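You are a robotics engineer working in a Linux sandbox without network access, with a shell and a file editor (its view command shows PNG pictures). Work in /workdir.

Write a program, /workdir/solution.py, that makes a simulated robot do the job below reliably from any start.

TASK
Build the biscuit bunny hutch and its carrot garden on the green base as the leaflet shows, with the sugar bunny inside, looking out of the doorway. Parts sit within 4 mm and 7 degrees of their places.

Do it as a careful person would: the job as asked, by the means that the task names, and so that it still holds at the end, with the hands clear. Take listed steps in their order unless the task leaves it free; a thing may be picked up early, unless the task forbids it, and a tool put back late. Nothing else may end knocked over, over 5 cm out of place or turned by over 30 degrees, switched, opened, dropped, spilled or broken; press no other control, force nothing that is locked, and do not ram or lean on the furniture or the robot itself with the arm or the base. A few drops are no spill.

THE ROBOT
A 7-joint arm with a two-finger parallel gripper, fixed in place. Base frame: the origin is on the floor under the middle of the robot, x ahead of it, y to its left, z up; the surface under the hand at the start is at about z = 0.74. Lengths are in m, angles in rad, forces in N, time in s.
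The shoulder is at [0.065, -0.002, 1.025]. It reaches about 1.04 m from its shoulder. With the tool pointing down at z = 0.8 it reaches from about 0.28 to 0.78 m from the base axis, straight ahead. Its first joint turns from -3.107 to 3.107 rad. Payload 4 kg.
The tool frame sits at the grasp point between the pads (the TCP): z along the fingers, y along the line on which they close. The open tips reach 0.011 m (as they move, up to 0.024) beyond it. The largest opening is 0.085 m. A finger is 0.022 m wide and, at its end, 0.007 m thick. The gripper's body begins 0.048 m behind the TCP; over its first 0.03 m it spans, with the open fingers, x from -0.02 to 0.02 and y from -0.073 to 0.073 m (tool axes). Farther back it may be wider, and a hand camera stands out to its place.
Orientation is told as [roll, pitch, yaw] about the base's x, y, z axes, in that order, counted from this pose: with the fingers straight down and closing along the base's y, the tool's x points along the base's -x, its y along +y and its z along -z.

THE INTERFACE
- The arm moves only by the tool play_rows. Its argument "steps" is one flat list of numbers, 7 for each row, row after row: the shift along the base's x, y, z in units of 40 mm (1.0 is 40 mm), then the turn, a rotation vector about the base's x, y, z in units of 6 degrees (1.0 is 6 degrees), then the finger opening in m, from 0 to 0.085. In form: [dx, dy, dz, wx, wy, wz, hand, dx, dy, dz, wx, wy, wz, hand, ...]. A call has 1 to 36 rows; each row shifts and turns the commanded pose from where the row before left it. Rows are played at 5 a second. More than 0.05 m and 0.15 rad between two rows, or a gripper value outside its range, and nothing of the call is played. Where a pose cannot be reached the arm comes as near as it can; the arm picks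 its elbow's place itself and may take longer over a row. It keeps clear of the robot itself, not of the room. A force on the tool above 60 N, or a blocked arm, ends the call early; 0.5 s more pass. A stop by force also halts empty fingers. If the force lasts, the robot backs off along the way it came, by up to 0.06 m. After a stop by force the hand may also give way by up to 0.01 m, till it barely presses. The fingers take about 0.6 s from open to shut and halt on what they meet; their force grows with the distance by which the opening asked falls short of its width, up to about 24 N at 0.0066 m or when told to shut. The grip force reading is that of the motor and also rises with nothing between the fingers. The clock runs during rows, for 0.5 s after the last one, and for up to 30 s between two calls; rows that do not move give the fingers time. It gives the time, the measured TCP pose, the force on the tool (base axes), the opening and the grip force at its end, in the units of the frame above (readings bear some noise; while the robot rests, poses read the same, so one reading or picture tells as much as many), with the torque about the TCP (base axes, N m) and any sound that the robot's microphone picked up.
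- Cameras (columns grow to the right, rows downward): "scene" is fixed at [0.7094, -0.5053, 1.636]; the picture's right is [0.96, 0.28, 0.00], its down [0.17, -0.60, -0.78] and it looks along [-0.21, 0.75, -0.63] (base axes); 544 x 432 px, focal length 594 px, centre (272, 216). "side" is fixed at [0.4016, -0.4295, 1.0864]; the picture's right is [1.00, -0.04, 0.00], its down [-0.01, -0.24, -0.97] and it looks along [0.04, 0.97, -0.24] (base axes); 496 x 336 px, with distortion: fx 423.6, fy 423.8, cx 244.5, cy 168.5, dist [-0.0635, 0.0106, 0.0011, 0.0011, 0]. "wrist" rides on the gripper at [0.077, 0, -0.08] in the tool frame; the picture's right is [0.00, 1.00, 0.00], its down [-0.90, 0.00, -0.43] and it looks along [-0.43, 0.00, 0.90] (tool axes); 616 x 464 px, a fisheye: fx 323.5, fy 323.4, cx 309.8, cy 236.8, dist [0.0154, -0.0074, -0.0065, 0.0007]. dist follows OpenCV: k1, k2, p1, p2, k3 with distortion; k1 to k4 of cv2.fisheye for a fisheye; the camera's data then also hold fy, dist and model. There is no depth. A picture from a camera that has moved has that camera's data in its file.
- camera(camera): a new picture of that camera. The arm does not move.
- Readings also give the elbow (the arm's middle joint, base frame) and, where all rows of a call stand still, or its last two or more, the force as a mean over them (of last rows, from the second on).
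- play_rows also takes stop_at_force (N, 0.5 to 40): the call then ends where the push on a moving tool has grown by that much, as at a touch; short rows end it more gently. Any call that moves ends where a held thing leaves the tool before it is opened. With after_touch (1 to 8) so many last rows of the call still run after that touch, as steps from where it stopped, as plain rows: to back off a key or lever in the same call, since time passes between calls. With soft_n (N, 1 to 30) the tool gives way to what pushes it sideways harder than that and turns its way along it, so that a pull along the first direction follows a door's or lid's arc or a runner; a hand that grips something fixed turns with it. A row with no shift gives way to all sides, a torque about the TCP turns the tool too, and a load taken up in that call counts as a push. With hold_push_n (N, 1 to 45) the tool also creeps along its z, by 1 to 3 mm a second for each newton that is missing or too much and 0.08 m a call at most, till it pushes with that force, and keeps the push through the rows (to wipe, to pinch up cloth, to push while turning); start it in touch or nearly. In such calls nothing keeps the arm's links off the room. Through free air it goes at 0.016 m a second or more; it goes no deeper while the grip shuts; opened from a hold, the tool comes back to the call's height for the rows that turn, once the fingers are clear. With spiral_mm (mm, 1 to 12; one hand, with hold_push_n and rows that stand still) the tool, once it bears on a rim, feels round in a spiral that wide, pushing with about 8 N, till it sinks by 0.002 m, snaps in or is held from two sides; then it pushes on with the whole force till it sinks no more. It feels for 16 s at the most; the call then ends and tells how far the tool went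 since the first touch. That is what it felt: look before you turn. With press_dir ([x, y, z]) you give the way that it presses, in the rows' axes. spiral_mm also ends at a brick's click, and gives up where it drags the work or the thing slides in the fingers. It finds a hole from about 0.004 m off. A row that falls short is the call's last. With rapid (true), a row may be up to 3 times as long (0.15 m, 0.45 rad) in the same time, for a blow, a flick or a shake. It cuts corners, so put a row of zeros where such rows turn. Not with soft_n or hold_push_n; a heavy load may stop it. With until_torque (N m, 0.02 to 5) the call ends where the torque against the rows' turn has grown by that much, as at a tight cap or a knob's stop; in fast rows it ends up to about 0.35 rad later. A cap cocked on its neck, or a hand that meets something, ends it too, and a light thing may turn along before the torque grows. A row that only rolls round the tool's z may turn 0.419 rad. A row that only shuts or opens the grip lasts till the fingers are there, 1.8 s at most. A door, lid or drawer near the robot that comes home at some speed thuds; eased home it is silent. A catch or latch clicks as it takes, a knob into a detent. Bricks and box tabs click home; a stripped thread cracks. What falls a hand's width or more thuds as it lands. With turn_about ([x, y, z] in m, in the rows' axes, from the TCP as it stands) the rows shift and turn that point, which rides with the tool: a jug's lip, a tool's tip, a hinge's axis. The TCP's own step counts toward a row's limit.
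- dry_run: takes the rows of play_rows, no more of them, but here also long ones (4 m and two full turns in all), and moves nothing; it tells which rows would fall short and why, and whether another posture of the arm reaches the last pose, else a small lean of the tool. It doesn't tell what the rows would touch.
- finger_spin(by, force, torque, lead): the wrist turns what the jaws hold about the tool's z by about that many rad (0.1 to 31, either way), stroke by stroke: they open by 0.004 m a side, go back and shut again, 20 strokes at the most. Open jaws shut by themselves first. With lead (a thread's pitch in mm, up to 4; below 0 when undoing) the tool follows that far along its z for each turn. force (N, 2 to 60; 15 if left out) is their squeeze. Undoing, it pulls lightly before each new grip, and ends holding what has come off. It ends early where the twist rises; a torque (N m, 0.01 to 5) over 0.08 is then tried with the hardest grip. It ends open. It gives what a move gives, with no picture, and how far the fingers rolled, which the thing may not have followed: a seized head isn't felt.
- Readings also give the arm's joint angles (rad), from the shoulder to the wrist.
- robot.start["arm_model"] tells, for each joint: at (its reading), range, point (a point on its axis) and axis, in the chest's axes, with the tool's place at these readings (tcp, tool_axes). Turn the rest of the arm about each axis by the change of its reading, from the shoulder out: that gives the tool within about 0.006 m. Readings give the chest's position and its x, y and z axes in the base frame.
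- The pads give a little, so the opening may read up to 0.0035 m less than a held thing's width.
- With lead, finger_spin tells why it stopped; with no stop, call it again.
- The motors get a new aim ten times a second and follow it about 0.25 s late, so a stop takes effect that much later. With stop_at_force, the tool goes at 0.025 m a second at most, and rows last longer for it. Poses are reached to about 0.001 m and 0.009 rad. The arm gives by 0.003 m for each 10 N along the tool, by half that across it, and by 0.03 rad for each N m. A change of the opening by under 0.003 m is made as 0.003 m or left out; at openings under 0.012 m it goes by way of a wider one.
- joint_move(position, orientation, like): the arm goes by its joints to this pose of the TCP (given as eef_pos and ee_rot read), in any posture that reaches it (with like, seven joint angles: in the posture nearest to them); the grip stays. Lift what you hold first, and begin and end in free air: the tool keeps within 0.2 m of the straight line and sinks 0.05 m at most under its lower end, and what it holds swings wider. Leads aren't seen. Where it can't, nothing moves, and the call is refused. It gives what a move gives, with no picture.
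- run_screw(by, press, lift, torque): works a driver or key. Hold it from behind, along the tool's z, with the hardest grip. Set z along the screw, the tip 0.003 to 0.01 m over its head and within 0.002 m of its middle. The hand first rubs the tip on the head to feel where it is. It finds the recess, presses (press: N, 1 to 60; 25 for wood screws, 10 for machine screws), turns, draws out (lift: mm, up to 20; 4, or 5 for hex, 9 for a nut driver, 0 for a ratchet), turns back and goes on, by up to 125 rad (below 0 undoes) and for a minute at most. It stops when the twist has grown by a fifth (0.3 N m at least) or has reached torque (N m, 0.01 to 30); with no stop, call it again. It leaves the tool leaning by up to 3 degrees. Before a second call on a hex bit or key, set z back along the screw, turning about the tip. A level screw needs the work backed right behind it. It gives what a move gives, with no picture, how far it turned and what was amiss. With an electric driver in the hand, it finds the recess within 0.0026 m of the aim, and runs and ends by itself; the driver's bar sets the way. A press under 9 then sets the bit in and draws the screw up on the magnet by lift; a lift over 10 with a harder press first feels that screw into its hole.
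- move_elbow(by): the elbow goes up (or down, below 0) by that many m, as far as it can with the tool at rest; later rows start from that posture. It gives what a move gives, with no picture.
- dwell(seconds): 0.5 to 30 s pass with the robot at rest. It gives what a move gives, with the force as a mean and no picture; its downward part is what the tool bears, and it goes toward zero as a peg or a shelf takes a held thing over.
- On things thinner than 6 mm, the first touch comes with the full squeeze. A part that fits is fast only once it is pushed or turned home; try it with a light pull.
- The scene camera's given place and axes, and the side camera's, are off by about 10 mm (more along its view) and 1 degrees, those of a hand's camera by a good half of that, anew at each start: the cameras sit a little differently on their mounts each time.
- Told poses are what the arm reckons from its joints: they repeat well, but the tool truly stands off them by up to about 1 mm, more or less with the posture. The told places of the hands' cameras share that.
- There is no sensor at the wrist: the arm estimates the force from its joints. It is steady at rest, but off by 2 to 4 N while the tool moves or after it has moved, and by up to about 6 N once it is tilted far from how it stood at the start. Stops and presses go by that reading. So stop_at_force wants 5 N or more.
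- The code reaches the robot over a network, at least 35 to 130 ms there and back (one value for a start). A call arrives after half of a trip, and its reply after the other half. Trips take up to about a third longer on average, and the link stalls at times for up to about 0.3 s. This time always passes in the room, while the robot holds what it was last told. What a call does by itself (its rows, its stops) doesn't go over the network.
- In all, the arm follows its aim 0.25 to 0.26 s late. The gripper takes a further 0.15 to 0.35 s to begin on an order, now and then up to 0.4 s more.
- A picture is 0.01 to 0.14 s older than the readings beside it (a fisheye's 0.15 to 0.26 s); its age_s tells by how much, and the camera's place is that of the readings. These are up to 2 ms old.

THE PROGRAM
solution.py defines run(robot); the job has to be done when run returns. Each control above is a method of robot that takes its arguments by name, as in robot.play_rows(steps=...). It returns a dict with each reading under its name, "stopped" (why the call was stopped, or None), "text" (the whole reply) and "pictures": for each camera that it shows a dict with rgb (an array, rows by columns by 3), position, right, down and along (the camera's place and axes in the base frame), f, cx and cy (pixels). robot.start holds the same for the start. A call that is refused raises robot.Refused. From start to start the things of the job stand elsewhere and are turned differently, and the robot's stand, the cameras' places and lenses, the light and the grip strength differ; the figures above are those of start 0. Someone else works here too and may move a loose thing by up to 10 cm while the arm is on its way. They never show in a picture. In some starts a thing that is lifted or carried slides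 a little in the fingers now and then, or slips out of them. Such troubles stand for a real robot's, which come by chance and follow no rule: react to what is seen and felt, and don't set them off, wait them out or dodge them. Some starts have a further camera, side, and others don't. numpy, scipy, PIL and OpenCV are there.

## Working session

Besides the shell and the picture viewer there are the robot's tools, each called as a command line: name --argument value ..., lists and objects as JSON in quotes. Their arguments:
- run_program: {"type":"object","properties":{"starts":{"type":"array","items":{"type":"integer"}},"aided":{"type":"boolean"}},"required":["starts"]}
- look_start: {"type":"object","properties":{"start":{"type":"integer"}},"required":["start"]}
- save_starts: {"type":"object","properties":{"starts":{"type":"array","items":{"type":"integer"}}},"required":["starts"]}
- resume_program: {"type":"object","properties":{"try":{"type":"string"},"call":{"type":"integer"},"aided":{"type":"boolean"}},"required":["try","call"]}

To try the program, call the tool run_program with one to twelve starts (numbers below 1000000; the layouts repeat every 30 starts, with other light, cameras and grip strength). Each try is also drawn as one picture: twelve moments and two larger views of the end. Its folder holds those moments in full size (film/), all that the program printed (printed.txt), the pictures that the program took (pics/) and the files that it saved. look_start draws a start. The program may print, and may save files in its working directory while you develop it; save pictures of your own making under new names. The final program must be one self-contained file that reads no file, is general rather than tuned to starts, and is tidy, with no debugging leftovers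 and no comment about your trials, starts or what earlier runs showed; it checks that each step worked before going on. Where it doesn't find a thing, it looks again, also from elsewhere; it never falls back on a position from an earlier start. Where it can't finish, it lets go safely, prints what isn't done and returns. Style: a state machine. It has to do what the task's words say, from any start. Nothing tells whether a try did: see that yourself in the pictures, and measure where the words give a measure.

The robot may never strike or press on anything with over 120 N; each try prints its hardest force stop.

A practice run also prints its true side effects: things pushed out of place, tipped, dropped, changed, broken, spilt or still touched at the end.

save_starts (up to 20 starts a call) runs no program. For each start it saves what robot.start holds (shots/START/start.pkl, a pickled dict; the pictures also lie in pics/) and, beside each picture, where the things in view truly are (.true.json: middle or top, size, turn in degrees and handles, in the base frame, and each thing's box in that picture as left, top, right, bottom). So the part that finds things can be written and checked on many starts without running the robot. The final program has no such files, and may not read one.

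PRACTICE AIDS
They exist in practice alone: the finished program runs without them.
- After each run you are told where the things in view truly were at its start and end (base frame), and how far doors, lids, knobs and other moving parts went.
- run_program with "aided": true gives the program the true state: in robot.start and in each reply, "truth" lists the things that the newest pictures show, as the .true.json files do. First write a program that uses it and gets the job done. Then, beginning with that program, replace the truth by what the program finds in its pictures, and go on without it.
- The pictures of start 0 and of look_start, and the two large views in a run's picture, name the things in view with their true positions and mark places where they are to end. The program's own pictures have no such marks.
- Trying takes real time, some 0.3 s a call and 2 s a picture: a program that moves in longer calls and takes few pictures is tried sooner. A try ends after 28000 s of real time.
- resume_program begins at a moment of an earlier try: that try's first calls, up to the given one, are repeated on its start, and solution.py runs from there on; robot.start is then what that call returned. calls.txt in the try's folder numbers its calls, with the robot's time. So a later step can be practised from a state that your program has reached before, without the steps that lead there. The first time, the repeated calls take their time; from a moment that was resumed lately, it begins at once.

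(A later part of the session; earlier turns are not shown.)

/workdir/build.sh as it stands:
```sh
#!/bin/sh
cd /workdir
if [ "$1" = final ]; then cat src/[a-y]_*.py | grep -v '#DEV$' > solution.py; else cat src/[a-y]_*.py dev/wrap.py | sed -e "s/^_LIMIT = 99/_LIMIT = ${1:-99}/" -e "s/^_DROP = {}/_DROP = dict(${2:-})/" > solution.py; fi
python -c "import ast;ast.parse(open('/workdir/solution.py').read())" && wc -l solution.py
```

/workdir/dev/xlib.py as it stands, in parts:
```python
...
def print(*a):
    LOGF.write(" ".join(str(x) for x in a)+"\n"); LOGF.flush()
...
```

```bash
cd /workdir; cat src/i_job.py
```

```text
# ---------------------------------------------------------------------------------------------
# The job
# ---------------------------------------------------------------------------------------------

# The points of the table (mm from the base) that a survey looks at, with the camera's bearing, slant and distance
OVERVIEWS = [(40, -60, 0, 25, 330), (-160, -70, 0, 25, 330), (-20, 0, 0, 10, 200), (300, -70, 0, 25, 330),
             (320, -40, -90, 15, 330), (120, -150, -90, 20, 330), (30, 0, -90, 0, 220), (-200, -120, -90, 15, 330),
             (-230, -70, 180, 25, 330), (0, 0, 180, 35, 220), (0, -100, 180, 25, 330), (270, -70, 180, 25, 330)]
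WALL_RACK_SPOT = (-0.235, -0.03, 0.04)
# Where a part is tried in turn, in mm along and across its slot; one try is well aside, to feel the rim's height
PROBES = [(0, 0), (1.4, 0), (-1.4, 0), (0, 1.2), (0, -1.2), (0, 4), (0, 0), (2.8, 0), (-2.8, 0), (1.2, 1.2),
          (-1.2, -1.2), (4.3, 0), (-4.3, 0), (0, 2.4), (0, -2.4), (6, 0), (-6, 0), (1.2, -1.2), (-1.2, 1.2), (0, 0)]
# How far (mm) the foot of a panel that tips is set over, from one try to the next
NUDGES = (1, -2, 1.5, -1)
# How low a part may hang in the fingers unnoticed, and how much deeper than on the rim it goes in a slot at least
SAG, RIM = 8.5 * MM, 7 * MM
# The force (N) that counts as a touch, and the number of setbacks that the job puts up with
TOUCH, PATIENCE = 7, 24


class Job:
    """The state machine. Each state is a method that does its work and returns the next state.

    part: the part in work; place: where it belongs; target: where it goes next; origin: where it came from
    stance: how the hand stands at it; grasp: how it is held, while it is
    spots: where a missing part may be; doubts: parts that may be off their places
    shorts, leans: how far the part stopped short, and how it tipped, at each try to put it
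    """

    def __init__(self, robot):
        self.robot, self.arm = robot, Arm(robot)
        self.scene = self.white = self.mount = None
        self.part = self.place = self.target = self.origin = self.stance = self.grasp = None
        self.spots, self.doubts, self.shorts, self.leans = [], [], [], []
        self.setbacks, self.searches, self.reviewed = 0, 0, False

    def run(self):
        """Goes from state to state. A move that fails, or pictures that yield no fit, lead to recover."""
        state = self.find_base
        while state is not None:
            _state(self, state)  #DEV
            try:
                state = state()
            except (Interrupted, self.robot.Refused, ValueError) as trouble:
                if isinstance(trouble, Dropped):
                    self.lose()
                state = self.setback(trouble, self.recover)

    def setback(self, reason, state):
        """Counts something that went wrong, and passes on to a state while patience lasts."""
        _note("   SETBACK", str(reason)[:120])  #DEV
        self.setbacks += 1
        if self.setbacks <= PATIENCE:
            return state
        if self.setbacks == PATIENCE + 1:
            print(f"Giving up: {reason}.")
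        return self.give_up if self.setbacks <= PATIENCE + 5 else self.report

    # ---- Moving and looking

    @property
    def load(self):
        """The part in the fingers, if any."""
        return None if self.grasp is None else self.part

    def go(self, goal, opening=None):
        """Goes to a pose by a clear way. The fingers narrow before they set out, and widen once there."""
        arm = self.arm
        if opening is not None and opening < arm.opening:
            arm.set_opening(opening)
        if arm.is_contorted:
            high = lookout(bearing_of(arm.T))
            self.travel(shift(*high[:3, 3]) @ turn(z=heading(arm.T @ DOWN) - arm.roll / 3) @ DOWN, None)
            arm.straighten(high)
        self.travel(goal, arm.roll)
        if opening is not None and opening > arm.opening:
            arm.set_opening(opening)

    def travel(self, goal, roll):
        arm = self.arm
        shapes = [(fingers(max(arm.opening, arm.gap)), pose()), (WRIST, pose())]
        if self.load:
            shapes.append((self.part.kind.shape, inverse(self.grasp.T)))
        way = plan_way(arm.T, roll, goal, shapes, self.scene.obstacles(self.load) if self.scene else [])
        if way is None:
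            raise Interrupted("there is no clear way")
        arm.follow(way)

    def look(self):
        """A view from where the hand is."""
        picture, hand = self.arm.snap()
        if self.load:
            self.part.T = self.arm.T @ inverse(self.grasp.T)
            hand.append(self.part.thing)
        view = View(picture, self.white, hand)
        if self.mount is not None:
            view.T = view.told @ self.mount
        _seen(self, view)  #DEV
        return view

    def look_from(self, poses):
        """The views from those of the poses that exist."""
        views = []
        for T in poses:
            if T is not None:
                self.go(T, None if self.load else WIDE_OPEN)
                views.append(self.look())
        return views

    def look_closely(self, point, angles=(90, -30, 210), nearest=0.17):
        """Views of a point, looking toward these angles from the base's x; from all round if none are given."""
        bearings = [heading(self.scene.base) + angle * DEG for angle in angles]
        return self.look_from(plan_view(self.scene, point, [bearing], self.arm.roll, nearest) for bearing in bearings)

    def look_across(self):
        """A view of the part from the side, across the way that the camera sees it from the stance."""
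        across = np.arctan2(*self.stance.held[1::-1, 1])
        return self.look_from([plan_view(self.scene, self.part.centre, (across, across + np.pi), self.arm.roll)])

    def overviews(self, spots):
        """Poses that look at spots of the table; each setback shifts them a little, for a fresh look."""
        base, aside = self.scene.base, 0.02 * min(self.setbacks, 1) * ray_toward(2.4 * self.setbacks, np.pi / 2)
        return [plan_overview(self.scene, carry(base, (u * MM, v * MM, 16 * MM)) + aside, heading(base) + bearing * DEG,
                              slant * DEG, distance * MM) for u, v, bearing, slant, distance in spots]

    # ---- Finding things

    def find_base(self):
        """Gets a rough place from the fixed camera, or else from above, and makes sure of it from close by."""
        middle = np.array([0.4, 0.1])
        view = View(self.robot.camera(camera="scene")["pictures"]["scene"])
        score, base = spot_base(view, middle, 0.75, 5 * MM)
        if score < 0.2 or self.setbacks % 2:
            self.go(lookout((1.1, 0.4, 1.7, -0.3)[self.setbacks // 2 % 4]))
            score, base = spot_base(self.look(), middle, 0.75, 5 * MM)
        if score > 0.2:
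            self.scene = Scene(base)
            for view in self.look_from(self.overviews(OVERVIEWS[:1])):
                score, base = spot_base(view, base[:3, 3], 0.25, 3 * MM)
                if score > 0.3:
                    self.scene = Scene(base)
                    return self.survey
        return self.setback("the base is not to be seen", self.find_base)

    def survey(self):
        """Looks over the whole table, and closely where a part was lost, and finds all that is on it."""
        scene = self.scene
        views = self.look_from(self.overviews(OVERVIEWS))
        views += self.look_closely(carry(scene.base, WALL_RACK_SPOT), [90], 0.26)
        for spot in self.spots[:1] + self.spots[1:][-1:]:
            views += self.look_closely(spot, nearest=0.24)
        if self.mount is None:
            self.white = np.median([view.white for view in views], 0)
            for view in views:
                view.balance(self.white)
            scene.base, self.mount = calibrate(scene.base, views)
        else:
            scene.find_base_again(views)
        scene.take_stock(views, self.load)
        _stock(self, views)  #DEV
        if self.load:
            return self.carry_over
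        if any(scene.missing().values()) and self.searches < 2:
            self.searches += 1
            return self.setback("not all parts are to be seen", self.survey)
        self.doubts = scene.doubtful(views)
        return self.choose

    def choose(self):
        """Picks the next place in the leaflet's order, and the part for it."""
        scene = self.scene
        if self.doubts:
            self.part = self.doubts.pop()
            return self.inspect
        step = next((step for step in STEPS if not all(map(scene.part_at, step))), None)
        if not self.reviewed and (step is None or (step is ROOF_STEP and not any(map(scene.part_at, step)))):
            return self.review
        if step is None:
            return self.leave
        parts = [part for part in scene.parts if part.kind is step[0].kind and part.place is None and not part.is_stuck]
        if not parts:
            return self.setback(f"there is no {step[0].kind.name} to be had", self.survey)
        places = [place for place in step if not scene.part_at(place)]
        self.part, self.place, self.stance = best_pair(scene, parts, places)
        return self.locate

    def locate(self):
        """Looks at the part from close by, from all round if it has to be seen in full."""
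        part, scene = self.part, self.scene
        in_full = part.kind is BUNNIES or part.is_askew or self.stance is None
        part.views = self.look_closely(part.centre) if in_full else self.look_across()
        if not scene.confirm(part):
            scene.refuted[part.kind].append(part.centre)
            self.spots.append(part.centre)
            return self.setback(f"the {part.kind.name} is not where it was", self.survey)
        if self.place is None:
            return self.approach
        if scene.is_in_place(part, self.place):
            part.place, self.reviewed = self.place, False
            return self.choose
        above = scene.lying_over(self.place)
        if above:
            self.part, self.place, self.stance = above, None, None
            return self.locate
        return self.approach

    def approach(self):
        """Brings the fingers over the part and looks at it once more."""
        part, scene = self.part, self.scene
        stance, self.target = plan_route(scene, part, self.place)
        if stance is None:
            other = self.place and in_the_way(scene, part, self.place)
            if other:
                self.part, self.place, self.stance = other, None, None
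                return self.locate
            part.is_stuck = True
            self.spots.append(part.centre)
            return self.setback(f"the {part.kind.name} cannot be taken", self.choose)
        _plan(self, stance)  #DEV
        self.go(stance.clear, stance.opening)
        part.views.append(self.look())
        before = part.T
        if not scene.confirm(part) and not part.was_doubted:
            part.was_doubted, self.stance = True, None
            return self.locate
        self.stance = stance = stance.moved(part.T @ inverse(before))
        if not self.arm.is_at(stance.clear, 15 * MM, 12 * DEG) or stance.crowding(scene.obstacles(part)) == np.inf:
            return self.setback("the fingers have no room", self.approach)
        return self.pick

    # ---- Handling parts

    def holds(self):
        """Whether the fingers have stopped on the part. Under the lightest squeeze that doesn't show."""
        arm, grasp = self.arm, self.stance.grasp
        stopped = arm.grip > 2 or arm.gap > arm.opening + 0.6 * MM or grasp.squeeze < MM
        return stopped and arm.gap < grasp.width + 3 * MM

    def lose(self):
        """Forgets the part that was held; it has to be found anew, most likely below the hand."""
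        if self.load:
            self.scene.parts.remove(self.part)
            self.spots, self.searches = [np.r_[self.arm.T[:2, 3], TABLE + 20 * MM]], 0
        self.grasp = None

    def tighten(self):
        """Shuts the fingers that stand around the part."""
        arm, stance = self.arm, self.stance
        if stance.lean:
            arm.set_opening(stance.grasp.width + SLACK + stance.leeway)
            arm.settle(arm.T @ inverse(stance.loose) @ stance.held)
        arm.set_opening(stance.grasp.width - stance.grasp.squeeze)
        _note("   gap %.1f grip %.1f" % (arm.gap / MM, arm.grip))  #DEV

    def loosen(self):
        """Opens the fingers just enough to free the part."""
        arm, stance = self.arm, self.stance
        self.grasp = None
        arm.set_opening(stance.grasp.width + SLACK)
        if stance.lean:
            arm.settle(arm.T @ inverse(stance.held) @ stance.loose)
        arm.set_opening(stance.opening)

    def withdraw(self):
        """Draws the open fingers back, the way that they would come."""
        arm, stance = self.arm, self.stance
        arm.follow(line(arm.T, within_reach(arm.T @ inverse(stance.loose) @ stance.clear), 8 * MM))

    def pick(self):
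        """Takes the part, and lifts it; a panel that leans in a slot is first set upright."""
        arm, stance, part = self.arm, self.stance, self.part
        arm.settle(stance.clear)
        if arm.feel(line(stance.clear, stance.loose, 6 * MM), TOUCH + 1):
            arm.follow(line(arm.T, stance.clear, 10 * MM))
            part.bumps.append(stance.loose[:3, 2])
            self.stance = None
            return self.setback("the fingers met something", self.locate)
        arm.settle(stance.loose)
        self.tighten()
        if not self.holds():
            self.loosen()
            self.withdraw()
            return self.setback("the fingers did not get the part", self.survey)
        self.grasp, part.place, self.spots, self.shorts, self.leans = stance.grasp, None, [], [], []
        slotted = is_slotted(part.kind, stance.T)
        T = leaned_in_slot(stance.T, 0) if slotted else stance.T
        self.origin = Place("where it was", part.kind, (0, 0, 0), 10 * slotted, inverse(self.scene.base) @ T)
        if slotted and abs(lean_of(stance.T)) > 2.5 * DEG:
            stance = stance.moved(T @ inverse(stance.T))
            arm.follow(line(arm.T, stance.held, 3 * MM))
        arm.follow(line(arm.T, stance.lifted(30 * MM), 5 * MM))
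        return self.carry_over

    def carry_over(self):
        """Takes the part over its target, and sees whether the base is still where it was."""
        scene, part, target = self.scene, self.part, self.target
        stance = Stop(scene, part, target).stance(self.grasp)[0]
        if stance is None:
            return self.setback("the part cannot be put in as it is held", self.put_back)
        self.go(stance.lifted(target.depth + 16 * MM))
        if not self.holds():
            return self.setback("the part is lost", self.recover)
        before = scene.base
        if target in PLACES + SPARE_SLOTS and not scene.confirm_base([self.look()], part):
            return self.setback("the base has moved", self.survey)
        self.stance = stance.moved(scene.base @ inverse(before))
        return self.put

    def lower(self, entry, bottom):
        """Goes down by feel; tells by how much a touch stopped the part short of its place."""
        arm = self.arm
        arm.settle(entry, self.grasp.T)
        touched = arm.feel(line(entry, raised(bottom, -MM), 3 * MM), TOUCH)
        _note("   put", touched, _r(np.r_[(arm.T[:3, 3] - self.stance.held[:3, 3]) @ self.stance.T[:3, :3], 0, 0, 0])[:3])  #DEV
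        return arm.T[2, 3] - bottom[2, 3] if touched else 0.0

    def put(self):
        """Lowers the part. If it stops short it is tried a little aside.

        It may also have slid down in the fingers: then it is in where it goes a good deal deeper than elsewhere.
        """
        arm, stance, target, shorts = self.arm, self.stance, self.target, self.shorts
        was_in = len(shorts) > 1 and shorts[-1] == max(shorts) > min(shorts) + RIM
        along_slot, across_slot = np.multiply(PROBES[np.argmin(shorts) if was_in else len(shorts)], MM)
        aside = shift(*carry(turn(z=heading(stance.T)), (along_slot, across_slot, 0)))
        short = self.lower(aside @ stance.lifted(arm.T[2, 3] - stance.held[2, 3]), aside @ stance.held)
        shorts.append(short)
        is_in = short < (SAG if len(shorts) == 1 else max(SAG / 2, max(shorts) - RIM))
        if is_in or not (target.depth or target in PLACES) or (target is self.origin and len(shorts) > 5):
            return self.release
        arm.follow(line(arm.T, aside @ stance.lifted(short + target.depth + 3 * MM), 6 * MM))
        if len(shorts) % 5 or target is self.origin:
            return self.put
        return self.setback("the part does not go in", self.carry_over if len(shorts) < len(PROBES) else self.put_back)

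    def put_back(self):
        """Takes the part back to where it came from or, if it can't go there, sets it down where it is."""
        arm = self.arm
        if self.target is not self.origin:
            self.target, self.shorts = self.origin, []
            return self.carry_over
        arm.feel(line(arm.T, raised(arm.T, TABLE - arm.T[2, 3]), 4 * MM), TOUCH)
        self.loosen()
        self.withdraw()
        self.scene.parts.remove(self.part)
        return self.setback("the part had to be set down", self.survey)

    def release(self):
        """Frees the part. The fingers stay around a panel till it is seen to stand by itself."""
        part, scene, target = self.part, self.scene, self.target
        part.T = raised(self.stance.T, scene.goal(target)[2, 3] - self.stance.T[2, 3])
        part.place, self.reviewed = target if target in PLACES else None, False
        self.loosen()
        if part.kind in PANEL_KINDS and target.depth and len(self.leans) < len(NUDGES):
            part.views = [self.look()]
            if scene.confirm(part, IN_PLACE) and abs(lean_of(part.T)) > 2 * DEG:
                self.leans.append(lean_of(part.T))
                return self.reseat
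        self.withdraw()
        return self.check if part.place else self.setback(f"the {part.kind.name} is not yet in its place", self.choose)

    def reseat(self):
        """Takes a panel that tips again, and sets its foot over a little within the slot."""
        arm, stance = self.arm, self.stance
        self.tighten()
        self.grasp, self.part.place = stance.grasp, None
        seated = shift(*stance.T[:3, 1] * np.sign(self.leans[0]) * NUDGES[len(self.leans) - 1] * MM) @ arm.T
        arm.follow([raised(arm.T, 3 * MM)])
        self.lower(raised(seated, 3 * MM), seated)
        return self.release

    # ---- Checking

    def check(self):
        """Makes sure that the part just put stands in its place; thoroughly, if it stopped short on the way in."""
        part, scene = self.part, self.scene
        if max(self.shorts) > SAG / 2:
            return self.inspect
        part.views = [self.look()]
        if part.kind is BUNNIES:
            part.views += self.look_closely(part.centre, [90])
        elif part.place in ON_HUTCH:
            part.views += self.look_closely(part.centre, [180 if part.place.T[0, 2] > 0 else 0])
        return self.choose if scene.confirm(part, IN_PLACE) and scene.is_in_place(part, part.place) else self.inspect

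    def inspect(self):
        """Looks from all round at a part that seems to be off its place. If it is, it has to be put again."""
        part, scene = self.part, self.scene
        part.views = self.look_closely(part.centre)
        scene.confirm_base(part.views)
        seen = scene.examine(part)
        if seen and scene.is_in_place(part, part.place):
            return self.choose
        name, part.place = part.place.name, None
        return self.setback(f"{name} is off its place", self.choose if seen else self.survey)

    def review(self):
        """Looks all round what has been built, before the roof closes it in and when it is finished."""
        scene = self.scene
        views = self.look_closely(carry(scene.base, (0, 0, 0.05)), (90, 10, 170), 0.22)
        if not scene.confirm_base(views):
            return self.setback("the base has moved", self.survey)
        self.doubts, self.reviewed = scene.doubtful(views), True
        return self.choose

    # ---- Endings

    def recover(self):
        """After a move that ended early: backs off upward, and takes the job up again."""
        arm = self.arm
        if self.load and not self.holds():
            self.lose()
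        if not self.load and arm.gap > arm.opening + 0.6 * MM:
            arm.set_opening(arm.gap + RELEASE_ROOM)
        arm.back_off(0.04, 2 * TOUCH)
        if self.mount is None:
            return self.find_base
        return self.carry_over if self.load else self.survey

    def give_up(self):
        return self.put_back if self.load else self.leave

    def leave(self):
        """Takes the hand well away from the work."""
        if self.scene is not None:
            away = shift(*carry(self.scene.base, (0, -0.2, 0.26)))
            self.go(within_reach(away @ turn(z=heading(self.arm.T @ DOWN)) @ DOWN))
        return self.report

    def report(self):
        missing = [place.name for place in PLACES if self.scene is None or self.scene.part_at(place) is None]
        print("Not in place: " + ", ".join(missing) if missing else "The hutch and its garden are built.")


def run(robot):
    Job(robot).run()
```

```bash
cd /workdir; cat src/f_arm.py src/h_planner.py
```

```text
# ---------------------------------------------------------------------------------------------
# The arm
# ---------------------------------------------------------------------------------------------

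SHOULDER = np.array([0.06, 0.0, 1.025])
UPPER_ARM, FOREARM, HAND = 0.4208, 0.3143, 0.3095
NEAREST, FARTHEST = 0.33, 0.729
DOWN = pose(np.diag([-1.0, 1.0, -1.0]))
CAMERA = shift(0.077, 0, -0.08) @ turn(y=-25.4 * DEG) @ turn(z=90 * DEG)


def wrist_of(T):
    return T[:3, 3] - HAND * T[:3, 2]


def posture(T):
    """With the elbow up: the wrist's distance from the shoulder, its bend and its roll."""
    to, axis = wrist_of(T) - SHOULDER, T[:3, 2]
    span, hinge = length(to), unit([-to[1], to[0], 0])
    dip = np.arccos(np.clip((span ** 2 + FOREARM ** 2 - UPPER_ARM ** 2) / (2 * span * FOREARM), -1, 1))
    forearm = carry(turn(*hinge * dip), to / span)
    joint = np.cross(forearm, axis)
    side = 1.0 if joint @ hinge >= 0 else -1.0
    x, y = side * joint @ T[:3, :2]
    return span, side * np.arctan2(length(joint), forearm @ axis), np.arctan2(x, -y)


def reachable(T):
    span, bend, roll = posture(T)
    return NEAREST - 0.01 < span < FARTHEST + 0.002 and abs(bend) < 2.0 and abs(roll) < 2.85


def within_reach(T, pivot=None):
    """T, leaned about a point (its own origin if none) by as little as brings it within reach."""
    pivot = T[:3, 3] if pivot is None else pivot
    hand, arm = wrist_of(T) - pivot, SHOULDER - pivot
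    a, b, span = length(hand), length(arm), length(hand - arm)
    angles = [np.arccos(np.clip((a * a + b * b - s * s) / (2 * a * b), -1, 1))
              for s in (span, np.clip(span, NEAREST, FARTHEST))]
    return turned_about(T, pivot, unit(np.cross(hand, arm)) * (angles[0] - angles[1]))


def leaned(T, pivot, most):
    """T, leaned sideways about a point till it is just within reach; None if that takes too much."""
    angles = np.linspace(-most, most, 81)
    angles = angles[np.argsort(np.abs(angles))]
    turns = angles[:, None] * unit(np.cross(T[:3, 1], UP))
    wrists = pivot + Rotation.from_rotvec(turns).apply(wrist_of(T) - pivot)
    near = np.flatnonzero(np.linalg.norm(wrists - SHOULDER, axis=1) <= FARTHEST)
    return turned_about(T, pivot, turns[near[0]]) if len(near) else None


def raised(T, height):
    return shift(z=height) @ T


def lookout(bearing):
    """A pose high over the table."""
    return turn(z=bearing) @ shift(0.44, 0, TABLE + 0.4) @ turn(z=-60 * DEG) @ DOWN


def looking_at(point, ray, bearing, distance):
    """The tool pose, turned toward a bearing, whose camera sees a point along a ray."""
    T = turn(z=bearing) @ DOWN
    T = turn(*rotation_vector(T @ CAMERA @ upright_on(ray @ (T @ CAMERA)[:3, :3]) @ inverse(T @ CAMERA))) @ T
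    T[:3, 3] = point - carry(T @ CAMERA, (0, 0, distance))
    return within_reach(T, point)


def ray_toward(bearing, slant):
    """The direction that is slanted from straight down toward a bearing."""
    return np.array([np.sin(slant) * np.cos(bearing), np.sin(slant) * np.sin(bearing), -np.cos(slant)])


def line(A, B, stride, swing=0.12):
    """Poses from A (left out) straight to B, at most a stride and a swing apart."""
    travel, spin = B[:3, 3] - A[:3, 3], rotation_vector(B @ inverse(A))
    n = max(1, int(np.ceil(max(length(travel) / stride, length(spin) / swing))))
    return [pose((turn(*spin * i / n) @ A)[:3, :3], A[:3, 3] + travel * i / n) for i in range(1, n + 1)]


def bearing_of(T):
    return float(np.arctan2(*(wrist_of(T) - SHOULDER)[1::-1]))


def sweep_to(A, B, roll=None, pace=(0, 1), stride=0.035):
    """Poses from A to B that turn the wrist, now at this roll, the way that its range allows.

    With no roll given it takes the shorter way. The turn is made between the two shares of the travel in pace.
    """
    leans = [upright_on(-T[:3, 2]) for T in (A, B)]
    yaws = [heading(inverse(lean) @ T @ DOWN) for lean, T in zip(leans, (A, B))]
    wanted = 0.0 if roll is None else posture(B)[2] - roll + wrap(bearing_of(B) - bearing_of(A))
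    spin = wanted + wrap(yaws[1] - yaws[0] - wanted)
    first, last = (rotation_vector(lean) for lean in leans)
    travel, poses = B[:3, 3] - A[:3, 3], []
    for start, end, before, after in ((0, pace[0], 0, 0), (*pace, 0, 1), (pace[1], 1, 1, 1)):
        swing = (abs(spin) + length(last - first)) * (after - before)
        n = int(np.ceil(max(length(travel) * (end - start) / stride, swing / 0.13, after - before)))
        for gone, turned in np.linspace((start, before), (end, after), n + 1)[1:]:
            poses.append(shift(*A[:3, 3] + travel * gone) @ turn(*first + (last - first) * turned)
                         @ turn(z=yaws[0] + spin * turned) @ DOWN)
    return poses


class Interrupted(Exception):
    """A move ended early."""


class Dropped(Interrupted):
    """What the fingers held has slipped out."""


class Arm:
    """The robot's controls in terms of tool poses."""

    def __init__(self, robot):
        self.robot = robot
        self.read(robot.start)
        self.opening = min(self.gap, WIDE_OPEN)

    def read(self, reply):
        self.T = pose(Rotation.from_euler("xyz", reply["ee_rot"]).as_matrix(), reply["eef_pos"]) @ DOWN
        self.gap, self.grip = reply["finger_gap"], reply["grip_force"]
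        waist, _, _, _, twist, bend, self.roll = reply["joint angles"]
        self.is_contorted = abs(waist - bearing_of(self.T)) > 1.6 or abs(twist) > 2 or bend < -0.9

    def rows(self, poses):
        rows, last = [], self.T
        for goal in poses:
            for T in line(last, goal, 0.045, 0.145):
                rows.append([*(T[:3, 3] - last[:3, 3]) / 0.04, *rotation_vector(T @ inverse(last)) / (6 * DEG),
                             self.opening])
                last = T
        return np.array(rows)

    def play(self, poses, **options):
        """Goes through the poses; tells why it stopped early, if it did."""
        rows = self.rows(poses)
        for i in range(0, len(rows), 36):
            reply = self.robot.play_rows(steps=rows[i:i + 36].ravel().tolist(), **options)
            self.read(reply)
            if reply["stopped"] and "left the tool" in reply["stopped"]:
                raise Dropped(reply["stopped"])
            if reply["stopped"]:
                return reply["stopped"]
        return None

    def follow(self, poses):
        """Goes through the poses and comes to rest at the last."""
        stopped = self.play([*poses, poses[-1]])
        if stopped or not self.is_at(poses[-1], 6 * MM, 3 * DEG):
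            raise Interrupted(stopped or "the arm fell short")

    def is_at(self, T, distance, angle):
        miss = offset(self.T, T)
        return length(miss[:3]) < distance and length(miss[3:]) < angle

    def settle(self, T, grasp=pose()):
        """Goes straight to a pose nearby, as exactly as the arm can; with a grasp, it minds the held part's foot."""
        foot = inverse(grasp)[:3, 3]
        for _ in range(3):
            if length(carry(T, foot) - carry(self.T, foot)) > 0.35 * MM or not self.is_at(T, MM, 0.3 * DEG):
                self.follow(line(self.T, T, 15 * MM))

    def feel(self, poses, force):
        """Goes slowly through the poses; tells whether a touch ended the move."""
        return bool(self.play(poses, stop_at_force=force))

    def back_off(self, height, force):
        """Goes up by feel, and eases the wrist if it is rolled to its end."""
        easing = turn(z=self.roll - np.clip(self.roll, -2.85, 2.85))
        self.feel(line(self.T, within_reach(raised(self.T, height)) @ easing, 5 * MM), force)

    def straighten(self, T):
        """Goes by the joints to an upright pose in free air, and comes there with the elbow up."""
        angles = Rotation.from_matrix((T @ DOWN)[:3, :3]).as_euler("xyz")
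        self.read(self.robot.joint_move(position=T[:3, 3].tolist(), orientation=angles.tolist(),
                                        like=[bearing_of(T), 0.2, 0.0, 1.3, 0.0, 1.6, float(posture(T)[2])]))

    def set_opening(self, opening):
        self.opening = float(np.clip(opening, 0, WIDE_OPEN))
        self.play([self.T] * 4)

    def snap(self):
        """A wrist picture, and the fingers as they stand in it."""
        return self.robot.camera(camera="wrist")["pictures"]["wrist"], [(fingers(self.gap), self.T)]


# ---------------------------------------------------------------------------------------------
# Planning: grasps, ways and points of view
# ---------------------------------------------------------------------------------------------

APPROACH_ROOM, RELEASE_ROOM, SLACK = 13 * MM, 8 * MM, 5.5 * MM
FAIR_COST, STAGE_COST = 6.0, 4.0
# How a roof that is not the right way up may be set down, in degrees about its x and y
ROOF_LEANS = np.array([(35, 0), (65, 0), (0, 45), (160, 0)])


def strain(T):
    """A cost for how awkwardly the arm holds a pose."""
    span, bend, roll = posture(T)
    slant = np.pi - tilt(T)
    return (slant / 2 + slant ** 2 + 2 * max(0, abs(roll) - 2.4) + 4 * max(0, 0.3 - bend)
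            + 15 * max(0, span - 0.715, 0.35 - span))


class Stance:
    """How the hand stands at a part that has pose T; its cost is inf if it can't.

    held: the tool while it holds the part. At the end of the arm's reach it leans about the part's foot.
    loose: the tool with the part free between the fingers; it leans about the finger tips instead.
    clear: the tool drawn back till the tips are past the part.
    leeway: how much wider the fingers stand around a panel that leans away from them in its slot.
    """

    def __init__(self, kind, T, grasp, room, cost=0.0):
        self.kind, self.T, self.grasp, self.room, self.cost = kind, T, grasp, room, np.inf
        self.held = self.loose = ideal = T @ grasp.T
        self.lean = self.leeway = 0.0
        if ideal[2, 2] > -0.45 or self.opening > WIDE_OPEN:
            return
        tips = carry(ideal, (0, 0, tip_reach(grasp.width)))
        if not reachable(ideal):
            rocked = abs(lean_of(T)) if is_slotted(kind, T) else 0.0
            self.held = leaned(ideal, T[:3, 3], 10 * DEG + rocked)
            self.loose = leaned(ideal, tips, 13 * DEG + 1.4 * rocked)
            if self.held is None or self.loose is None or not reachable(self.held):
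                return
            self.lean, askew = (length(offset(ideal, tool)[3:]) for tool in (self.held, self.loose))
            self.leeway = 70 * MM * max(0.0, askew - 13 * DEG)
        back = ((tips - carry(T, kind.shape.corners)) @ ideal[:3, 2]).max() + 15 * MM
        self.clear = within_reach(self.loose @ shift(z=-np.clip(back, 45 * MM, 65 * MM)))
        if reachable(self.clear):
            self.cost = cost + strain(self.held) + 9 * self.lean

    @property
    def opening(self):
        return self.grasp.width + self.room + self.leeway

    def moved(self, move):
        """The same stance after a small move of the part."""
        stance = Stance(self.kind, move @ self.T, self.grasp, self.room)
        if stance.cost == np.inf:
            tools = self.held, self.loose, self.clear
            stance.held, stance.loose, stance.clear = (within_reach(move @ T) for T in tools)
            stance.lean, stance.leeway = self.lean, self.leeway
        return stance

    def lifted(self, height):
        """The tool with the part raised straight up."""
        return within_reach(raised(self.held, height), self.T[:3, 3] + height * UP)

    def crowding(self, obstacles):
        """A cost for how near the hand comes to other things; inf if it would touch one."""
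        poses = [self.loose, *line(self.loose, self.clear, 25 * MM), self.lifted(20 * MM)]
        ground, others = ([thing for thing in obstacles if thing[0].flat == flat] for flat in (True, False))
        jaws = [(fingers(self.grasp.width), self.held)] + [(fingers(self.opening), T) for T in poses]
        cost = 0.0
        for bodies, things, least, ample in (
                (jaws, ground, 0.4 * MM, 3 * MM), (jaws, others, 0.7 * MM, 8 * MM),
                ([(WRIST, T) for T in poses], obstacles + [(self.kind.shape, self.T)], 6 * MM, 20 * MM)):
            gap = clearance(bodies, things, ample)
            if gap < least:
                return np.inf
            cost += (ample / gap - 1) / 3
        return cost


@lru_cache(maxsize=None)
def fits_around(kind, grasp, room):
    """Whether the hand, opened by so much more than a grasp takes, keeps clear of the part itself."""
    return clearance([(fingers(grasp.width + room), grasp.T)], [(kind.shape, pose())], 2 * MM) > 1.2 * MM


class Stop:
    """Where a part rests, now or in a place that it may go to, and the stances that the hand can take there."""

    def __init__(self, scene, part, place=None):
        self.kind, self.place, self.obstacles = part.kind, place, scene.obstacles(part)
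        self.options, self.best, self.bumps = {}, {}, part.bumps if place is None else []
        T = part.T if place is None else scene.goal(place)
        if self.kind.is_round and tilt(T) > 10 * DEG:
            T = T @ turn(z=np.arctan2(T[2, 1], T[2, 0]))
        # Where the fingers need the room, a small part is let go a little high.
        drops = (0, 2, 4) if place in PLACES and self.kind in (BUNNIES, CARROTS) else (0,)
        self.poses = [(drop / 5, raised(T, drop * MM) @ twin) for drop in drops for twin in self.kind.twins]
        self.rooms = [(0, APPROACH_ROOM), (1 / 3, RELEASE_ROOM)] if place is None else [(0, RELEASE_ROOM)]

    def within_reach(self, grasp):
        """The stances with a grasp that the arm can reach, the cheapest first."""
        if grasp not in self.options:
            poses = [(cost + 2 * sum(bump @ T[:3, :3] @ grasp.T[:3, 2] > 0.95 for bump in self.bumps), T)
                     for cost, T in self.poses if T[2, :3] @ grasp.T[:3, 2] < -0.45]
            stances = [Stance(self.kind, T, grasp, room, cost + more) for cost, T in poses for more, room in self.rooms]
            self.options[grasp] = sorted((s for s in stances if s.cost < np.inf), key=lambda stance: stance.cost)
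        return self.options[grasp]

    def stance(self, grasp):
        """The best of them that keeps clear of everything, and its cost."""
        if grasp not in self.best:
            best = None, np.inf
            for stance in self.within_reach(grasp):
                if stance.cost < best[1] and fits_around(self.kind, grasp, stance.room):
                    cost = stance.cost + stance.crowding(self.obstacles)
                    best = min(best, (stance, cost), key=lambda entry: entry[1])
            self.best[grasp] = best
        return self.best[grasp]


def link(start, end, limit=np.inf):
    """The best stance for taking a part from one stop to another, and the whole cost, if that is under the limit."""
    best = None
    for grasp in start.kind.grasps:
        if grasp.cost < limit and start.within_reach(grasp) and end.within_reach(grasp):
            if grasp.cost + start.within_reach(grasp)[0].cost + end.within_reach(grasp)[0].cost < limit:
                stance, cost = start.stance(grasp)
                if grasp.cost + cost < limit and grasp.cost + cost + end.stance(grasp)[1] < limit:
                    best, limit = stance, grasp.cost + cost + end.stance(grasp)[1]
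    return best, limit


def best_pair(scene, parts, places):
    """The part and the place to go on with, and a stance for taking it there directly if there is one.

    A part that is in a place already comes first. Of those that lie askew, small ones go early, while there is
    room to bring them in aslant, and panels go last.
    """
    best, limit = None, np.inf
    for (rank, place), part in itertools.product(enumerate(places), parts):
        there = length(part.centre - part.kind.centre(scene.goal(place))) < 12 * MM
        bias = rank / 2 - 40 * there + part.is_askew * (12 if part.kind in PANEL_KINDS else -12)
        stance, cost = link(Stop(scene, part), Stop(scene, part, place), min(10, limit - bias))
        if bias + cost < limit - 1e-9:
            best, limit = (part, place, stance), bias + cost
    return best


def free_spots(scene, part, count=3):
    """Points on the table or the tray, in the base's frame, that have the most room around them."""
    things = [(shape, inverse(scene.base) @ T) for shape, T in scene.things(part)]
    points = np.array([(u, v, 0) for u in np.arange(-0.33, 0.37, 0.015) for v in np.arange(-0.2, 0.06, 0.015)])
    room = np.full(len(points), 0.1)
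    for shape, T in things:
        if shape is TRAY.shape:
            beyond = (np.abs(carry(inverse(T), points)) - shape.high)[:, :2].max(1)
            points[beyond < 0, 2] = shape.high[2]
            room = np.minimum(room, 3 * (np.abs(beyond) - part.kind.shape.radius) + 0.04)
        else:
            corners = carry(T, shape.corners)[:, :2]
            sides = ConvexHull(corners).equations
            room = np.minimum(room, (points[:, :2] @ sides[:, :2].T + sides[:, 2]).max(1))
    merit = room - np.abs(np.linalg.norm(carry(scene.base, points)[:, :2], axis=1) - 0.55) / 4
    spots = []
    for i in np.argsort(-merit):
        if len(spots) < count and room[i] > part.kind.shape.radius + 6 * MM:
            if all(length(points[i] - spot) > 0.08 for spot in spots):
                spots.append(points[i])
    return spots


def stages(scene, part):
    """Stops at which a part may be set down on its way, to be taken up with another grasp."""
    kind = part.kind
    places = [slot for slot in SPARE_SLOTS if slot.kind is kind
              and not lies_within(carry(scene.goal(slot), (0, 0, 20 * MM)), scene.things(part))]
    upper_side = 90 * DEG if kind in PANEL_KINDS else np.arctan2(part.T[2, 1], part.T[2, 0])
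    lying = turn(y=-90 * DEG) @ turn(z=-upper_side)
    rests = [lying] + {BUNNIES: [pose()], FENCES: [pose()], WALLS: [turn(y=90 * DEG)]}.get(kind, [])
    if kind is ROOFS:
        rests = [pose()] + [turn(*lean * DEG) for lean in ROOF_LEANS if tilt(part.T) > 50 * DEG]
    for spot, rest in itertools.product(free_spots(scene, part), rests):
        rest = shift(*-carry(rest, kind.shape.middle)[:2], -carry(rest, kind.shape.corners)[:, 2].min()) @ rest
        places += [Place("a free spot", kind, spot / MM, 0, turn(z=yaw * DEG) @ rest) for yaw in range(0, 360, 45)]
    return [Stop(scene, part, place) for place in places]


def plan_route(scene, part, place):
    """The stance for taking up a part and where to put it: in its place, or else at a stage on the way there.

    With no place given any stage will do. Both are None if there is no route.
    """
    def onward_cost(stop):
        if goal is None:
            return 0
        if part.kind is ROOFS and tilt(stop.place.T) < 90 * DEG:
            # Set down on an edge with its knob up, a roof lies down flat by itself.
            return 2 + 2 * tilt(stop.place.T)
        return link(stop, goal, cost - STAGE_COST)[1]

    start = Stop(scene, part)
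    goal = place and Stop(scene, part, place)
    stance, cost = link(start, goal) if goal else (None, np.inf)
    best = (stance, place) if stance else (None, None)
    if cost < FAIR_COST or not any(start.stance(grasp)[0] for grasp in part.kind.grasps):
        return best
    others = stages(scene, part)
    rest = {stop: STAGE_COST + onward_cost(stop) for stop in others}
    onward = sorted((stop for stop in others if rest[stop] < np.inf), key=rest.get)
    for stop in onward:
        stance, first = link(start, stop, cost - rest[stop])
        if stance:
            best, cost = (stance, stop.place), first + rest[stop]
    for stop in others if cost == np.inf else ():
        stance, first = link(start, stop, cost - 2 * STAGE_COST)
        for then in onward if stance else ():
            linked, second = link(stop, then, cost - first - STAGE_COST - rest[then])
            if linked:
                best, cost = (stance, stop.place), first + STAGE_COST + second + rest[then]
    return best


def in_the_way(scene, part, place):
    """A part nearby that can be moved, and without which there would be a route for this one."""
    for other in sorted(scene.parts, key=lambda other: length(other.centre - part.centre))[1:4]:
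        if other.place is None and plan_route(scene.without(other), part, place)[0]:
            if plan_route(scene, other, None)[0]:
                return other
    return None


def plan_way(start, roll, goal, shapes, obstacles):
    """Poses from start to goal along which the shapes (each with its pose on the tool) keep clear."""
    def gap(poses):
        return clearance([(shape, T @ mount) for T in poses for shape, mount in shapes], obstacles, 0.02)

    ample = min(0.018, gap([start]) - MM, gap([goal]) - MM)
    top, best = max(start[2, 3], goal[2, 3]), (0.0, None)
    rises, paces = (0, 0.03, 0.06, 0.1, 0.15, 0.2), ((0, 1), (0, 0.3), (0.7, 1))
    for rise, inward, pace in itertools.product(rises, (0, 0.07), paces):
        A, B = (within_reach(shift(*-inward * unit([*T[:2, 3], 0]) + UP * (top + rise - T[2, 3])) @ T)
                for T in (start, goal))
        up, down = line(start, A, 0.025), line(B, goal, 0.025)
        across = [within_reach(T) for T in sweep_to(A, B, roll, pace)]
        way = up + across + down
        if all(abs(posture(T)[1]) < 2.05 for T in way):
            middle = gap(across)
            if middle > min(best[0], 0.018):
                whole = gap([T for P, Q in zip(way, way[1:]) for T in line(P, Q, 0.015, 0.07)])
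                if middle >= 0.018 and whole >= ample:
                    return way
                best = max(best, (whole, way), key=lambda entry: entry[0])
    return best[1]


def has_room(scene, T):
    """Whether the arm can bring the open hand to a pose, well clear of everything."""
    return reachable(T) and clearance([(fingers(WIDE_OPEN), T), (WRIST, T)], scene.obstacles(), 0.02) > 0.018


def plan_overview(scene, point, bearing, slant, distance):
    """A tool pose that sees a point toward a bearing, from at least a distance; None if there is none."""
    ray = ray_toward(bearing, slant)
    poses = (looking_at(point, ray, bearing, distance + more) for more in np.arange(0, 0.16, 0.03))
    return next((T for T in poses if has_room(scene, T)), None)


def plan_view(scene, point, bearings, roll, nearest=0.17):
    """A tool pose that sees a point closely, looking toward about one of the bearings; None if there is none."""
    options = []
    for bearing, turned, slant, more, facing in itertools.product(
            bearings, (0, -25, 25), (40, 25), (0, 0.05, 0.11), range(0, 360, 30)):
        ray = ray_toward(bearing + turned * DEG, slant * DEG)
        T = looking_at(point, ray, bearing + facing * DEG, nearest + more)
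        bent = np.arccos(min(1, (T @ CAMERA)[:3, 2] @ ray))
        cost = strain(T) + abs(posture(T)[2] - roll) / 6 + abs(turned) / 60 + (40 - slant) / 40 + 6 * more + 2 * bent
        options.append((cost, T))
    free = (T for _, T in sorted(options, key=lambda option: option[0]) if has_room(scene, T))
    around = [thing for thing in scene.things() if not lies_within(point, [thing])]
    fallback = None
    for T in itertools.islice(free, 40):
        eye = (T @ CAMERA)[:3, 3]
        if not hidden(eye, point[None], around).any():
            return T
        if fallback is None and not hidden(eye, point[None], scene.fixtures).any():
            fallback = T
    return fallback
```

```bash
cd /workdir; cp solution.py /workdir/dev/final_v1.py; cp -r src /workdir/dev/src_v1; ./build.sh; cat dev/wrap.py | head -150
```

```text
2507 solution.py


import pickle as _pickle, time as _time, traceback as _tb
_run = run
_LOG = open("dev.txt", "w")
_SNAPS = []
_LIMIT = 99
class _Stop(Exception): pass
np.set_printoptions(linewidth=200, precision=1, suppress=True)
def _note(*a):
    _LOG.write(" ".join(str(x) for x in a) + "\n"); _LOG.flush()
def _r(v): return (np.asarray(v) / MM_DEG).round(1) + 0.0
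def _snap(job):
    sc = job.scene
    return dict(call=len(PROXY.calls), state=_state.now, white=job.white, mount=job.mount, tool=job.arm.T, gap=job.arm.gap, grasp=job.grasp and job.grasp.T,
                base=sc and sc.base, part=sc and job.part in sc.parts and sc.parts.index(job.part), place=job.place and PLACES.index(job.place) if job.place in PLACES else None,
                parts=sc and [(p.kind.name, p.T, PLACES.index(p.place) if p.place in PLACES else None) for p in sc.parts],
                fixtures=sc and [([k.shape for k in FIXTURE_KINDS].index(s), T) for s, T in sc.fixtures])
def _state(job, state):
    _state.now, _state.job = state.__name__, job
    if _state.now == "pick": _FAULT.arm(job)
    if _state.now == "choose" and sum(p.place is not None for p in job.scene.parts) >= _LIMIT: raise _Stop()
    _SNAPS.append(dict(_snap(job), what="state"))
    _note("%s %s [%d] t%.0f cpu%.0f" % (state.__name__, job.part.kind.name if job.part and state.__name__ == "locate" else "", len(PROXY.calls), PROXY.time, _time.process_time()))
def _true(part, T=None):
    T = part.T if T is None else T
    ts = [t for t in PROXY.truth or [] if t["name"] == part.kind.name]
    if not ts: return ""
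    c = part.kind.centre(T); t = min(ts, key=lambda t: length(c - t["centre"]))
    half = 360 if part.kind is BUNNIES else 180
    dy = 0 if part.kind is CARROTS else (heading(T) / DEG - t["yaw"] + half / 2) % half - half / 2
    return "err %s y%.0f t%.0f/%d" % (((c - t["centre"]) / MM).round(0) + 0.0, dy, tilt(T) / DEG, t["tilt"])
def _seen(job, view):
    _SNAPS.append(dict(_snap(job), what="view"))
    if job.load: _note("     held", _true(job.part))
def _off(sc, part, place, goal, angle):
    d = (part.centre - part.kind.centre(goal)) @ sc.base[:3, :3]
    if length(d) < 0.02: _note("   off %s" % place.name, _r(np.r_[d, angle, 0, 0])[:4])
def _plan(job, a):
    b, c = Stop(job.scene, job.part, job.target).stance(a.grasp)
    _note("   plan %.1f+%.1f to %s slant %.0f/%.0f lean %.1f/%.1f open %.0f roll %.1f/%.1f" % (a.cost, c, job.target.name, 180 - tilt(a.held) / DEG, 180 - tilt(b.held) / DEG, a.lean / DEG, b.lean / DEG, a.opening / MM, posture(a.held)[2], posture(b.held)[2]))
def _confirmed(scene, part, T, share, last):
    _note("   fit %s %.2f %.2f" % (part.kind.name[-6:], share, last), _r(offset(part.T, T)), _true(part, T), "face %.1f" % face_evidence(T[None], part.views)[0] if part.kind is BUNNIES else "")
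def _stock(job, views):
    sc = job.scene; truth = PROXY.all
    s = "   stock fix %s" % "".join(str(sum(sh is k.shape for sh, _ in sc.fixtures)) for k in FIXTURE_KINDS)
    for k in PART_KINDS:
        ps = [p for p in sc.parts if p.kind is k]; ts = [t for t in truth.get(k.name, [])]
        s += " %s:%s" % (k.name[-4:], ",".join("%.0f" % (min(length(p.centre - t["centre"]) for t in ts) / MM) if ts else "?" for p in ps if p.place is None))
    _note(s, "door", [round(float(DOORWAY_GABLES.telltale(p.T, views)), 2) for p in sc.parts if p.kind in PANEL_KINDS[:2]])
_DROP = {}
class _Fault:
    """Practice only: opens the fingers in mid-carry to exercise the recovery."""
    rng = at = None; count = 0
    def arm(s, job):
        if s.rng is None: s.rng = np.random.default_rng(int(abs(job.mount[:3, 3]).sum() * 1e9) + _DROP.get("seed", 0))
        p = _DROP.get(job.part.kind.name.split()[-1], 0)
        s.at = s.rng.random() if s.rng.random() < p and s.count < _DROP.get("most", 3) and job.target in PLACES and not getattr(s, "just", False) else None
        s.just = s.at is not None
    def rows(s, kw):
        job = getattr(_state, "job", None)
        if s.at is None or _state.now != "carry_over" or not job.load: return False
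        rows = np.reshape(kw["steps"], (-1, 7)).copy(); i = int(s.at * max(len(rows) - 3, 1))
        rows[i:, 6] = min(job.grasp.width + .007, .085); rows = np.vstack([rows[:i + 3], [[0] * 6 + [rows[-1, 6]]] * 3])
        kw["steps"] = rows.ravel().tolist(); s.at = None; s.count += 1
        _note("   FORCED", job.part.kind.name, i); return True
_FAULT = _Fault()
class _Proxy:
    def __init__(s, robot):
        s.robot, s.start, s.Refused, s.calls = robot, robot.start, robot.Refused, []
        s.truth, s.time, s.all = robot.start.get("truth"), 0, {}
    def __getattr__(s, name):
        def call(**kw):
            forced = name == "play_rows" and _FAULT.rows(kw)
            try: reply = getattr(s.robot, name)(**kw)
            except s.robot.Refused as e:
                s.calls.append((name, kw, e.args)); _note("REFUSED", name, e); raise
            if forced: reply = dict(reply, stopped="forced: the held thing left the tool")
            slim = dict(reply); slim["pictures"] = {c: {k: v for k, v in p.items() if k != "rgb"} for c, p in (reply.get("pictures") or {}).items()}
            s.calls.append((name, kw, slim)); s.time = reply.get("time", s.time)
            if name == "camera" and reply.get("truth"):
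                s.truth = reply["truth"]
                for t in s.truth: s.all.setdefault(t["name"], []).append(t); s.all[t["name"]] = s.all[t["name"]][-60:]
            text = reply.get("text", "")
            if name != "dry_run" and reply.get("stopped") and ("stop_at_force" not in kw or "left" in reply["stopped"]): _note("     STOP", len(s.calls), reply["stopped"][:140])
            elif name != "dry_run" and reply.get("stopped"): _note("     stop", reply["stopped"][:60])
            for l in text.split("\n"):
                if "sound" in l or "heard" in l: _note("     SOUND", l[:120])
            return reply
        return call
def run(robot):
    global PROXY
    PROXY = _Proxy(robot)
    try: _run(PROXY)
    except _Stop: pass
    except Exception:
        _note(_tb.format_exc()); raise
    finally:
        _pickle.dump(dict(start=robot.start, calls=PROXY.calls, snaps=_SNAPS), open("calls.pkl", "wb"))
```

run_program --starts '[316]' --aided true

```text
start 316: the program ran to its end; ended at 849 s after 469 calls; force stops 0; side effects: none; picture: runs/027_start316/film.png
truly, at the start (base frame, m): garden base middle [0.542, 0.514, 0.748], turned -46.0 degrees; window gable middle [0.327, 0.704, 0.792], turned -22.0 degrees; doorway gable middle [0.308, 0.658, 0.792], turned -22.0 degrees; biscuit wall middle [0.289, 0.612, 0.774], turned -22.0 degrees; biscuit wall middle [0.27, 0.565, 0.774], turned -22.0 degrees; sugar fence middle [0.717, 0.378, 0.763], turned -45.0 degrees; sugar fence middle [0.69, 0.351, 0.763], turned -45.0 degrees; sugar fence middle [0.663, 0.324, 0.763], turned -45.0 degrees; marzipan carrot middle [0.561, 0.201, 0.763], turned 159.0 degrees; marzipan carrot middle [0.732, 0.158, 0.763], turned -81.0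 degrees; marzipan carrot middle [0.802, 0.371, 0.763], turned 39.0 degrees; marzipan carrot middle [0.77, 0.273, 0.763], turned -78.0 degrees; biscuit roof middle [0.363, 0.489, 0.757], turned -44.0 degrees; biscuit roof middle [0.424, 0.43, 0.757], turned -44.0 degrees; wafer roll middle [0.346, 0.397, 0.746], turned -131.0 degrees; sugar bunny middle [0.46, 0.279, 0.765], turned -178.0 degrees
truly, at the end (base frame, m): garden base middle [0.542, 0.514, 0.748], turned -46.0 degrees; window gable middle [0.529, 0.582, 0.792], turned 133.0 degrees; doorway gable middle [0.474, 0.531, 0.792], turned -46.0 degrees; biscuit wall middle [0.528, 0.528, 0.774], turned -136.0 degrees; biscuit wall middle [0.473, 0.584, 0.774], turned -136.0 degrees; sugar fence middle [0.621, 0.504, 0.763], turned 134.0 degrees; sugar fence middle [0.548, 0.435, 0.763], turned 134.0 degrees; sugar fence middle [0.619, 0.432, 0.763], turned -136.0 degrees; marzipan carrot middle [0.584, 0.497, 0.767], turned -37.0 degrees; marzipan carrot middle [0.557, 0.471, 0.767], turned 95.0 degrees; marzipan carrot middle [0.585, 0.442, 0.767], turned 56.0 degrees; marzipan carrot middle [0.611, 0.468, 0.767], turned -108.0 degrees; biscuit roof middle [0.48, 0.578, 0.835], turned -47.0 degrees; biscuit roof middle [0.522, 0.534, 0.835], turned -47.0 degrees; wafer roll middle [0.5, 0.556, 0.849], turned -47.0 degrees; sugar bunny middle [0.497, 0.554, 0.775], turned -45.0 degrees
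The hutch and its garden are built.
```

```bash
cd /workdir; cat > solution.py <<'E'
def run(robot):
    print(robot.start.get("text"))
    print(robot.start.get("stopped"))
    robot.camera(camera="scene")
    robot.camera(camera="wrist")
E
```

```text
(no output)
```

resume_program --try "026_start316" --call 505

```text
start 316: the program ran to its end; ended at 916 s after 2 calls; force stops 0; side effects: bh fence on the floor; picture: runs/028_start316/film.png
truly, at the start (base frame, m): garden base middle [0.542, 0.514, 0.748], turned -46.0 degrees; window gable middle [0.327, 0.704, 0.792], turned -22.0 degrees; doorway gable middle [0.308, 0.658, 0.792], turned -22.0 degrees; biscuit wall middle [0.289, 0.612, 0.774], turned -22.0 degrees; biscuit wall middle [0.27, 0.565, 0.774], turned -22.0 degrees; sugar fence middle [0.717, 0.378, 0.763], turned -45.0 degrees; sugar fence middle [0.69, 0.351, 0.763], turned -45.0 degrees; sugar fence middle [0.663, 0.324, 0.763], turned -45.0 degrees; marzipan carrot middle [0.561, 0.201, 0.763], turned 159.0 degrees; marzipan carrot middle [0.732, 0.158, 0.763], turned -81.0 degrees; marzipan carrot middle [0.802, 0.371, 0.763], turned 39.0 degrees; marzipan carrot middle [0.77, 0.273, 0.763], turned -78.0 degrees; biscuit roof middle [0.363, 0.489, 0.757], turned -44.0 degrees; biscuit roof middle [0.424, 0.43, 0.757], turned -44.0 degrees; wafer roll middle [0.346, 0.397, 0.746], turned -131.0 degrees; sugar bunny middle [0.46, 0.279, 0.765], turned -178.0 degrees
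truly, at the end (base frame, m): garden base middle [0.542, 0.514, 0.748], turned -46.0 degrees; window gable middle [0.528, 0.583, 0.792], turned -47.0 degrees; doorway gable middle [0.474, 0.532, 0.792], turned -47.0 degrees; biscuit wall middle [0.529, 0.529, 0.774], turned -136.0 degrees; biscuit wall middle [0.474, 0.585, 0.774], turned -136.0 degrees; sugar fence middle [0.279, 0.282, 0.003], turned -141.0 degrees; sugar fence middle [0.549, 0.434, 0.763], turned 134.0 degrees; sugar fence middle [0.621, 0.433, 0.763], turned -136.0 degrees; marzipan carrot middle [0.584, 0.498, 0.767], turned -58.0 degrees; marzipan carrot middle [0.556, 0.472, 0.767], turned 99.0 degrees; marzipan carrot middle [0.585, 0.442, 0.767], turned 55.0 degrees; marzipan carrot middle [0.612, 0.469, 0.767], turned -153.0 degrees; biscuit roof middle [0.479, 0.579, 0.835], turned -47.0 degrees; biscuit roof middle [0.521, 0.535, 0.835], turned -47.0 degrees; wafer roll middle [0.501, 0.557, 0.849], turned -47.0 degrees; sugar bunny middle [0.496, 0.554, 0.775], turned -45.0 degrees
time: 916.1
eef_pos: [0.4341, 0.3454, 0.8678]
ee_rot: [0.26, 0.782, 2.705]
force: [0.0, 1.2, -2.9]
wrist_torque: [-0.18, -0.26, -0.16]
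finger_gap: 0.0689
grip_force: 0.0
joint angles: [1.782, 1.3, 1.396, 1.482, -0.476, 1.161, -1.122]
elbow: [-0.0151, 0.4001, 1.131]
joints allow a turn about the tool's z of: [2.269, -5.236]
chest position: [-0.0002, -0.0001, 1.0247]
chest axes: [[1.0, 0.0, 0.0], [0.0, 1.0, 0.0], [0.0, 0.0, 1.0]]
None
```

```bash
cd /workdir; cat solution.py | head; ls runs | tail -3
```

```text
def run(robot):
    print(robot.start.get("text"))
    print(robot.start.get("stopped"))
    robot.camera(camera="scene")
    robot.camera(camera="wrist")
026_start319
027_start316
028_start316
```

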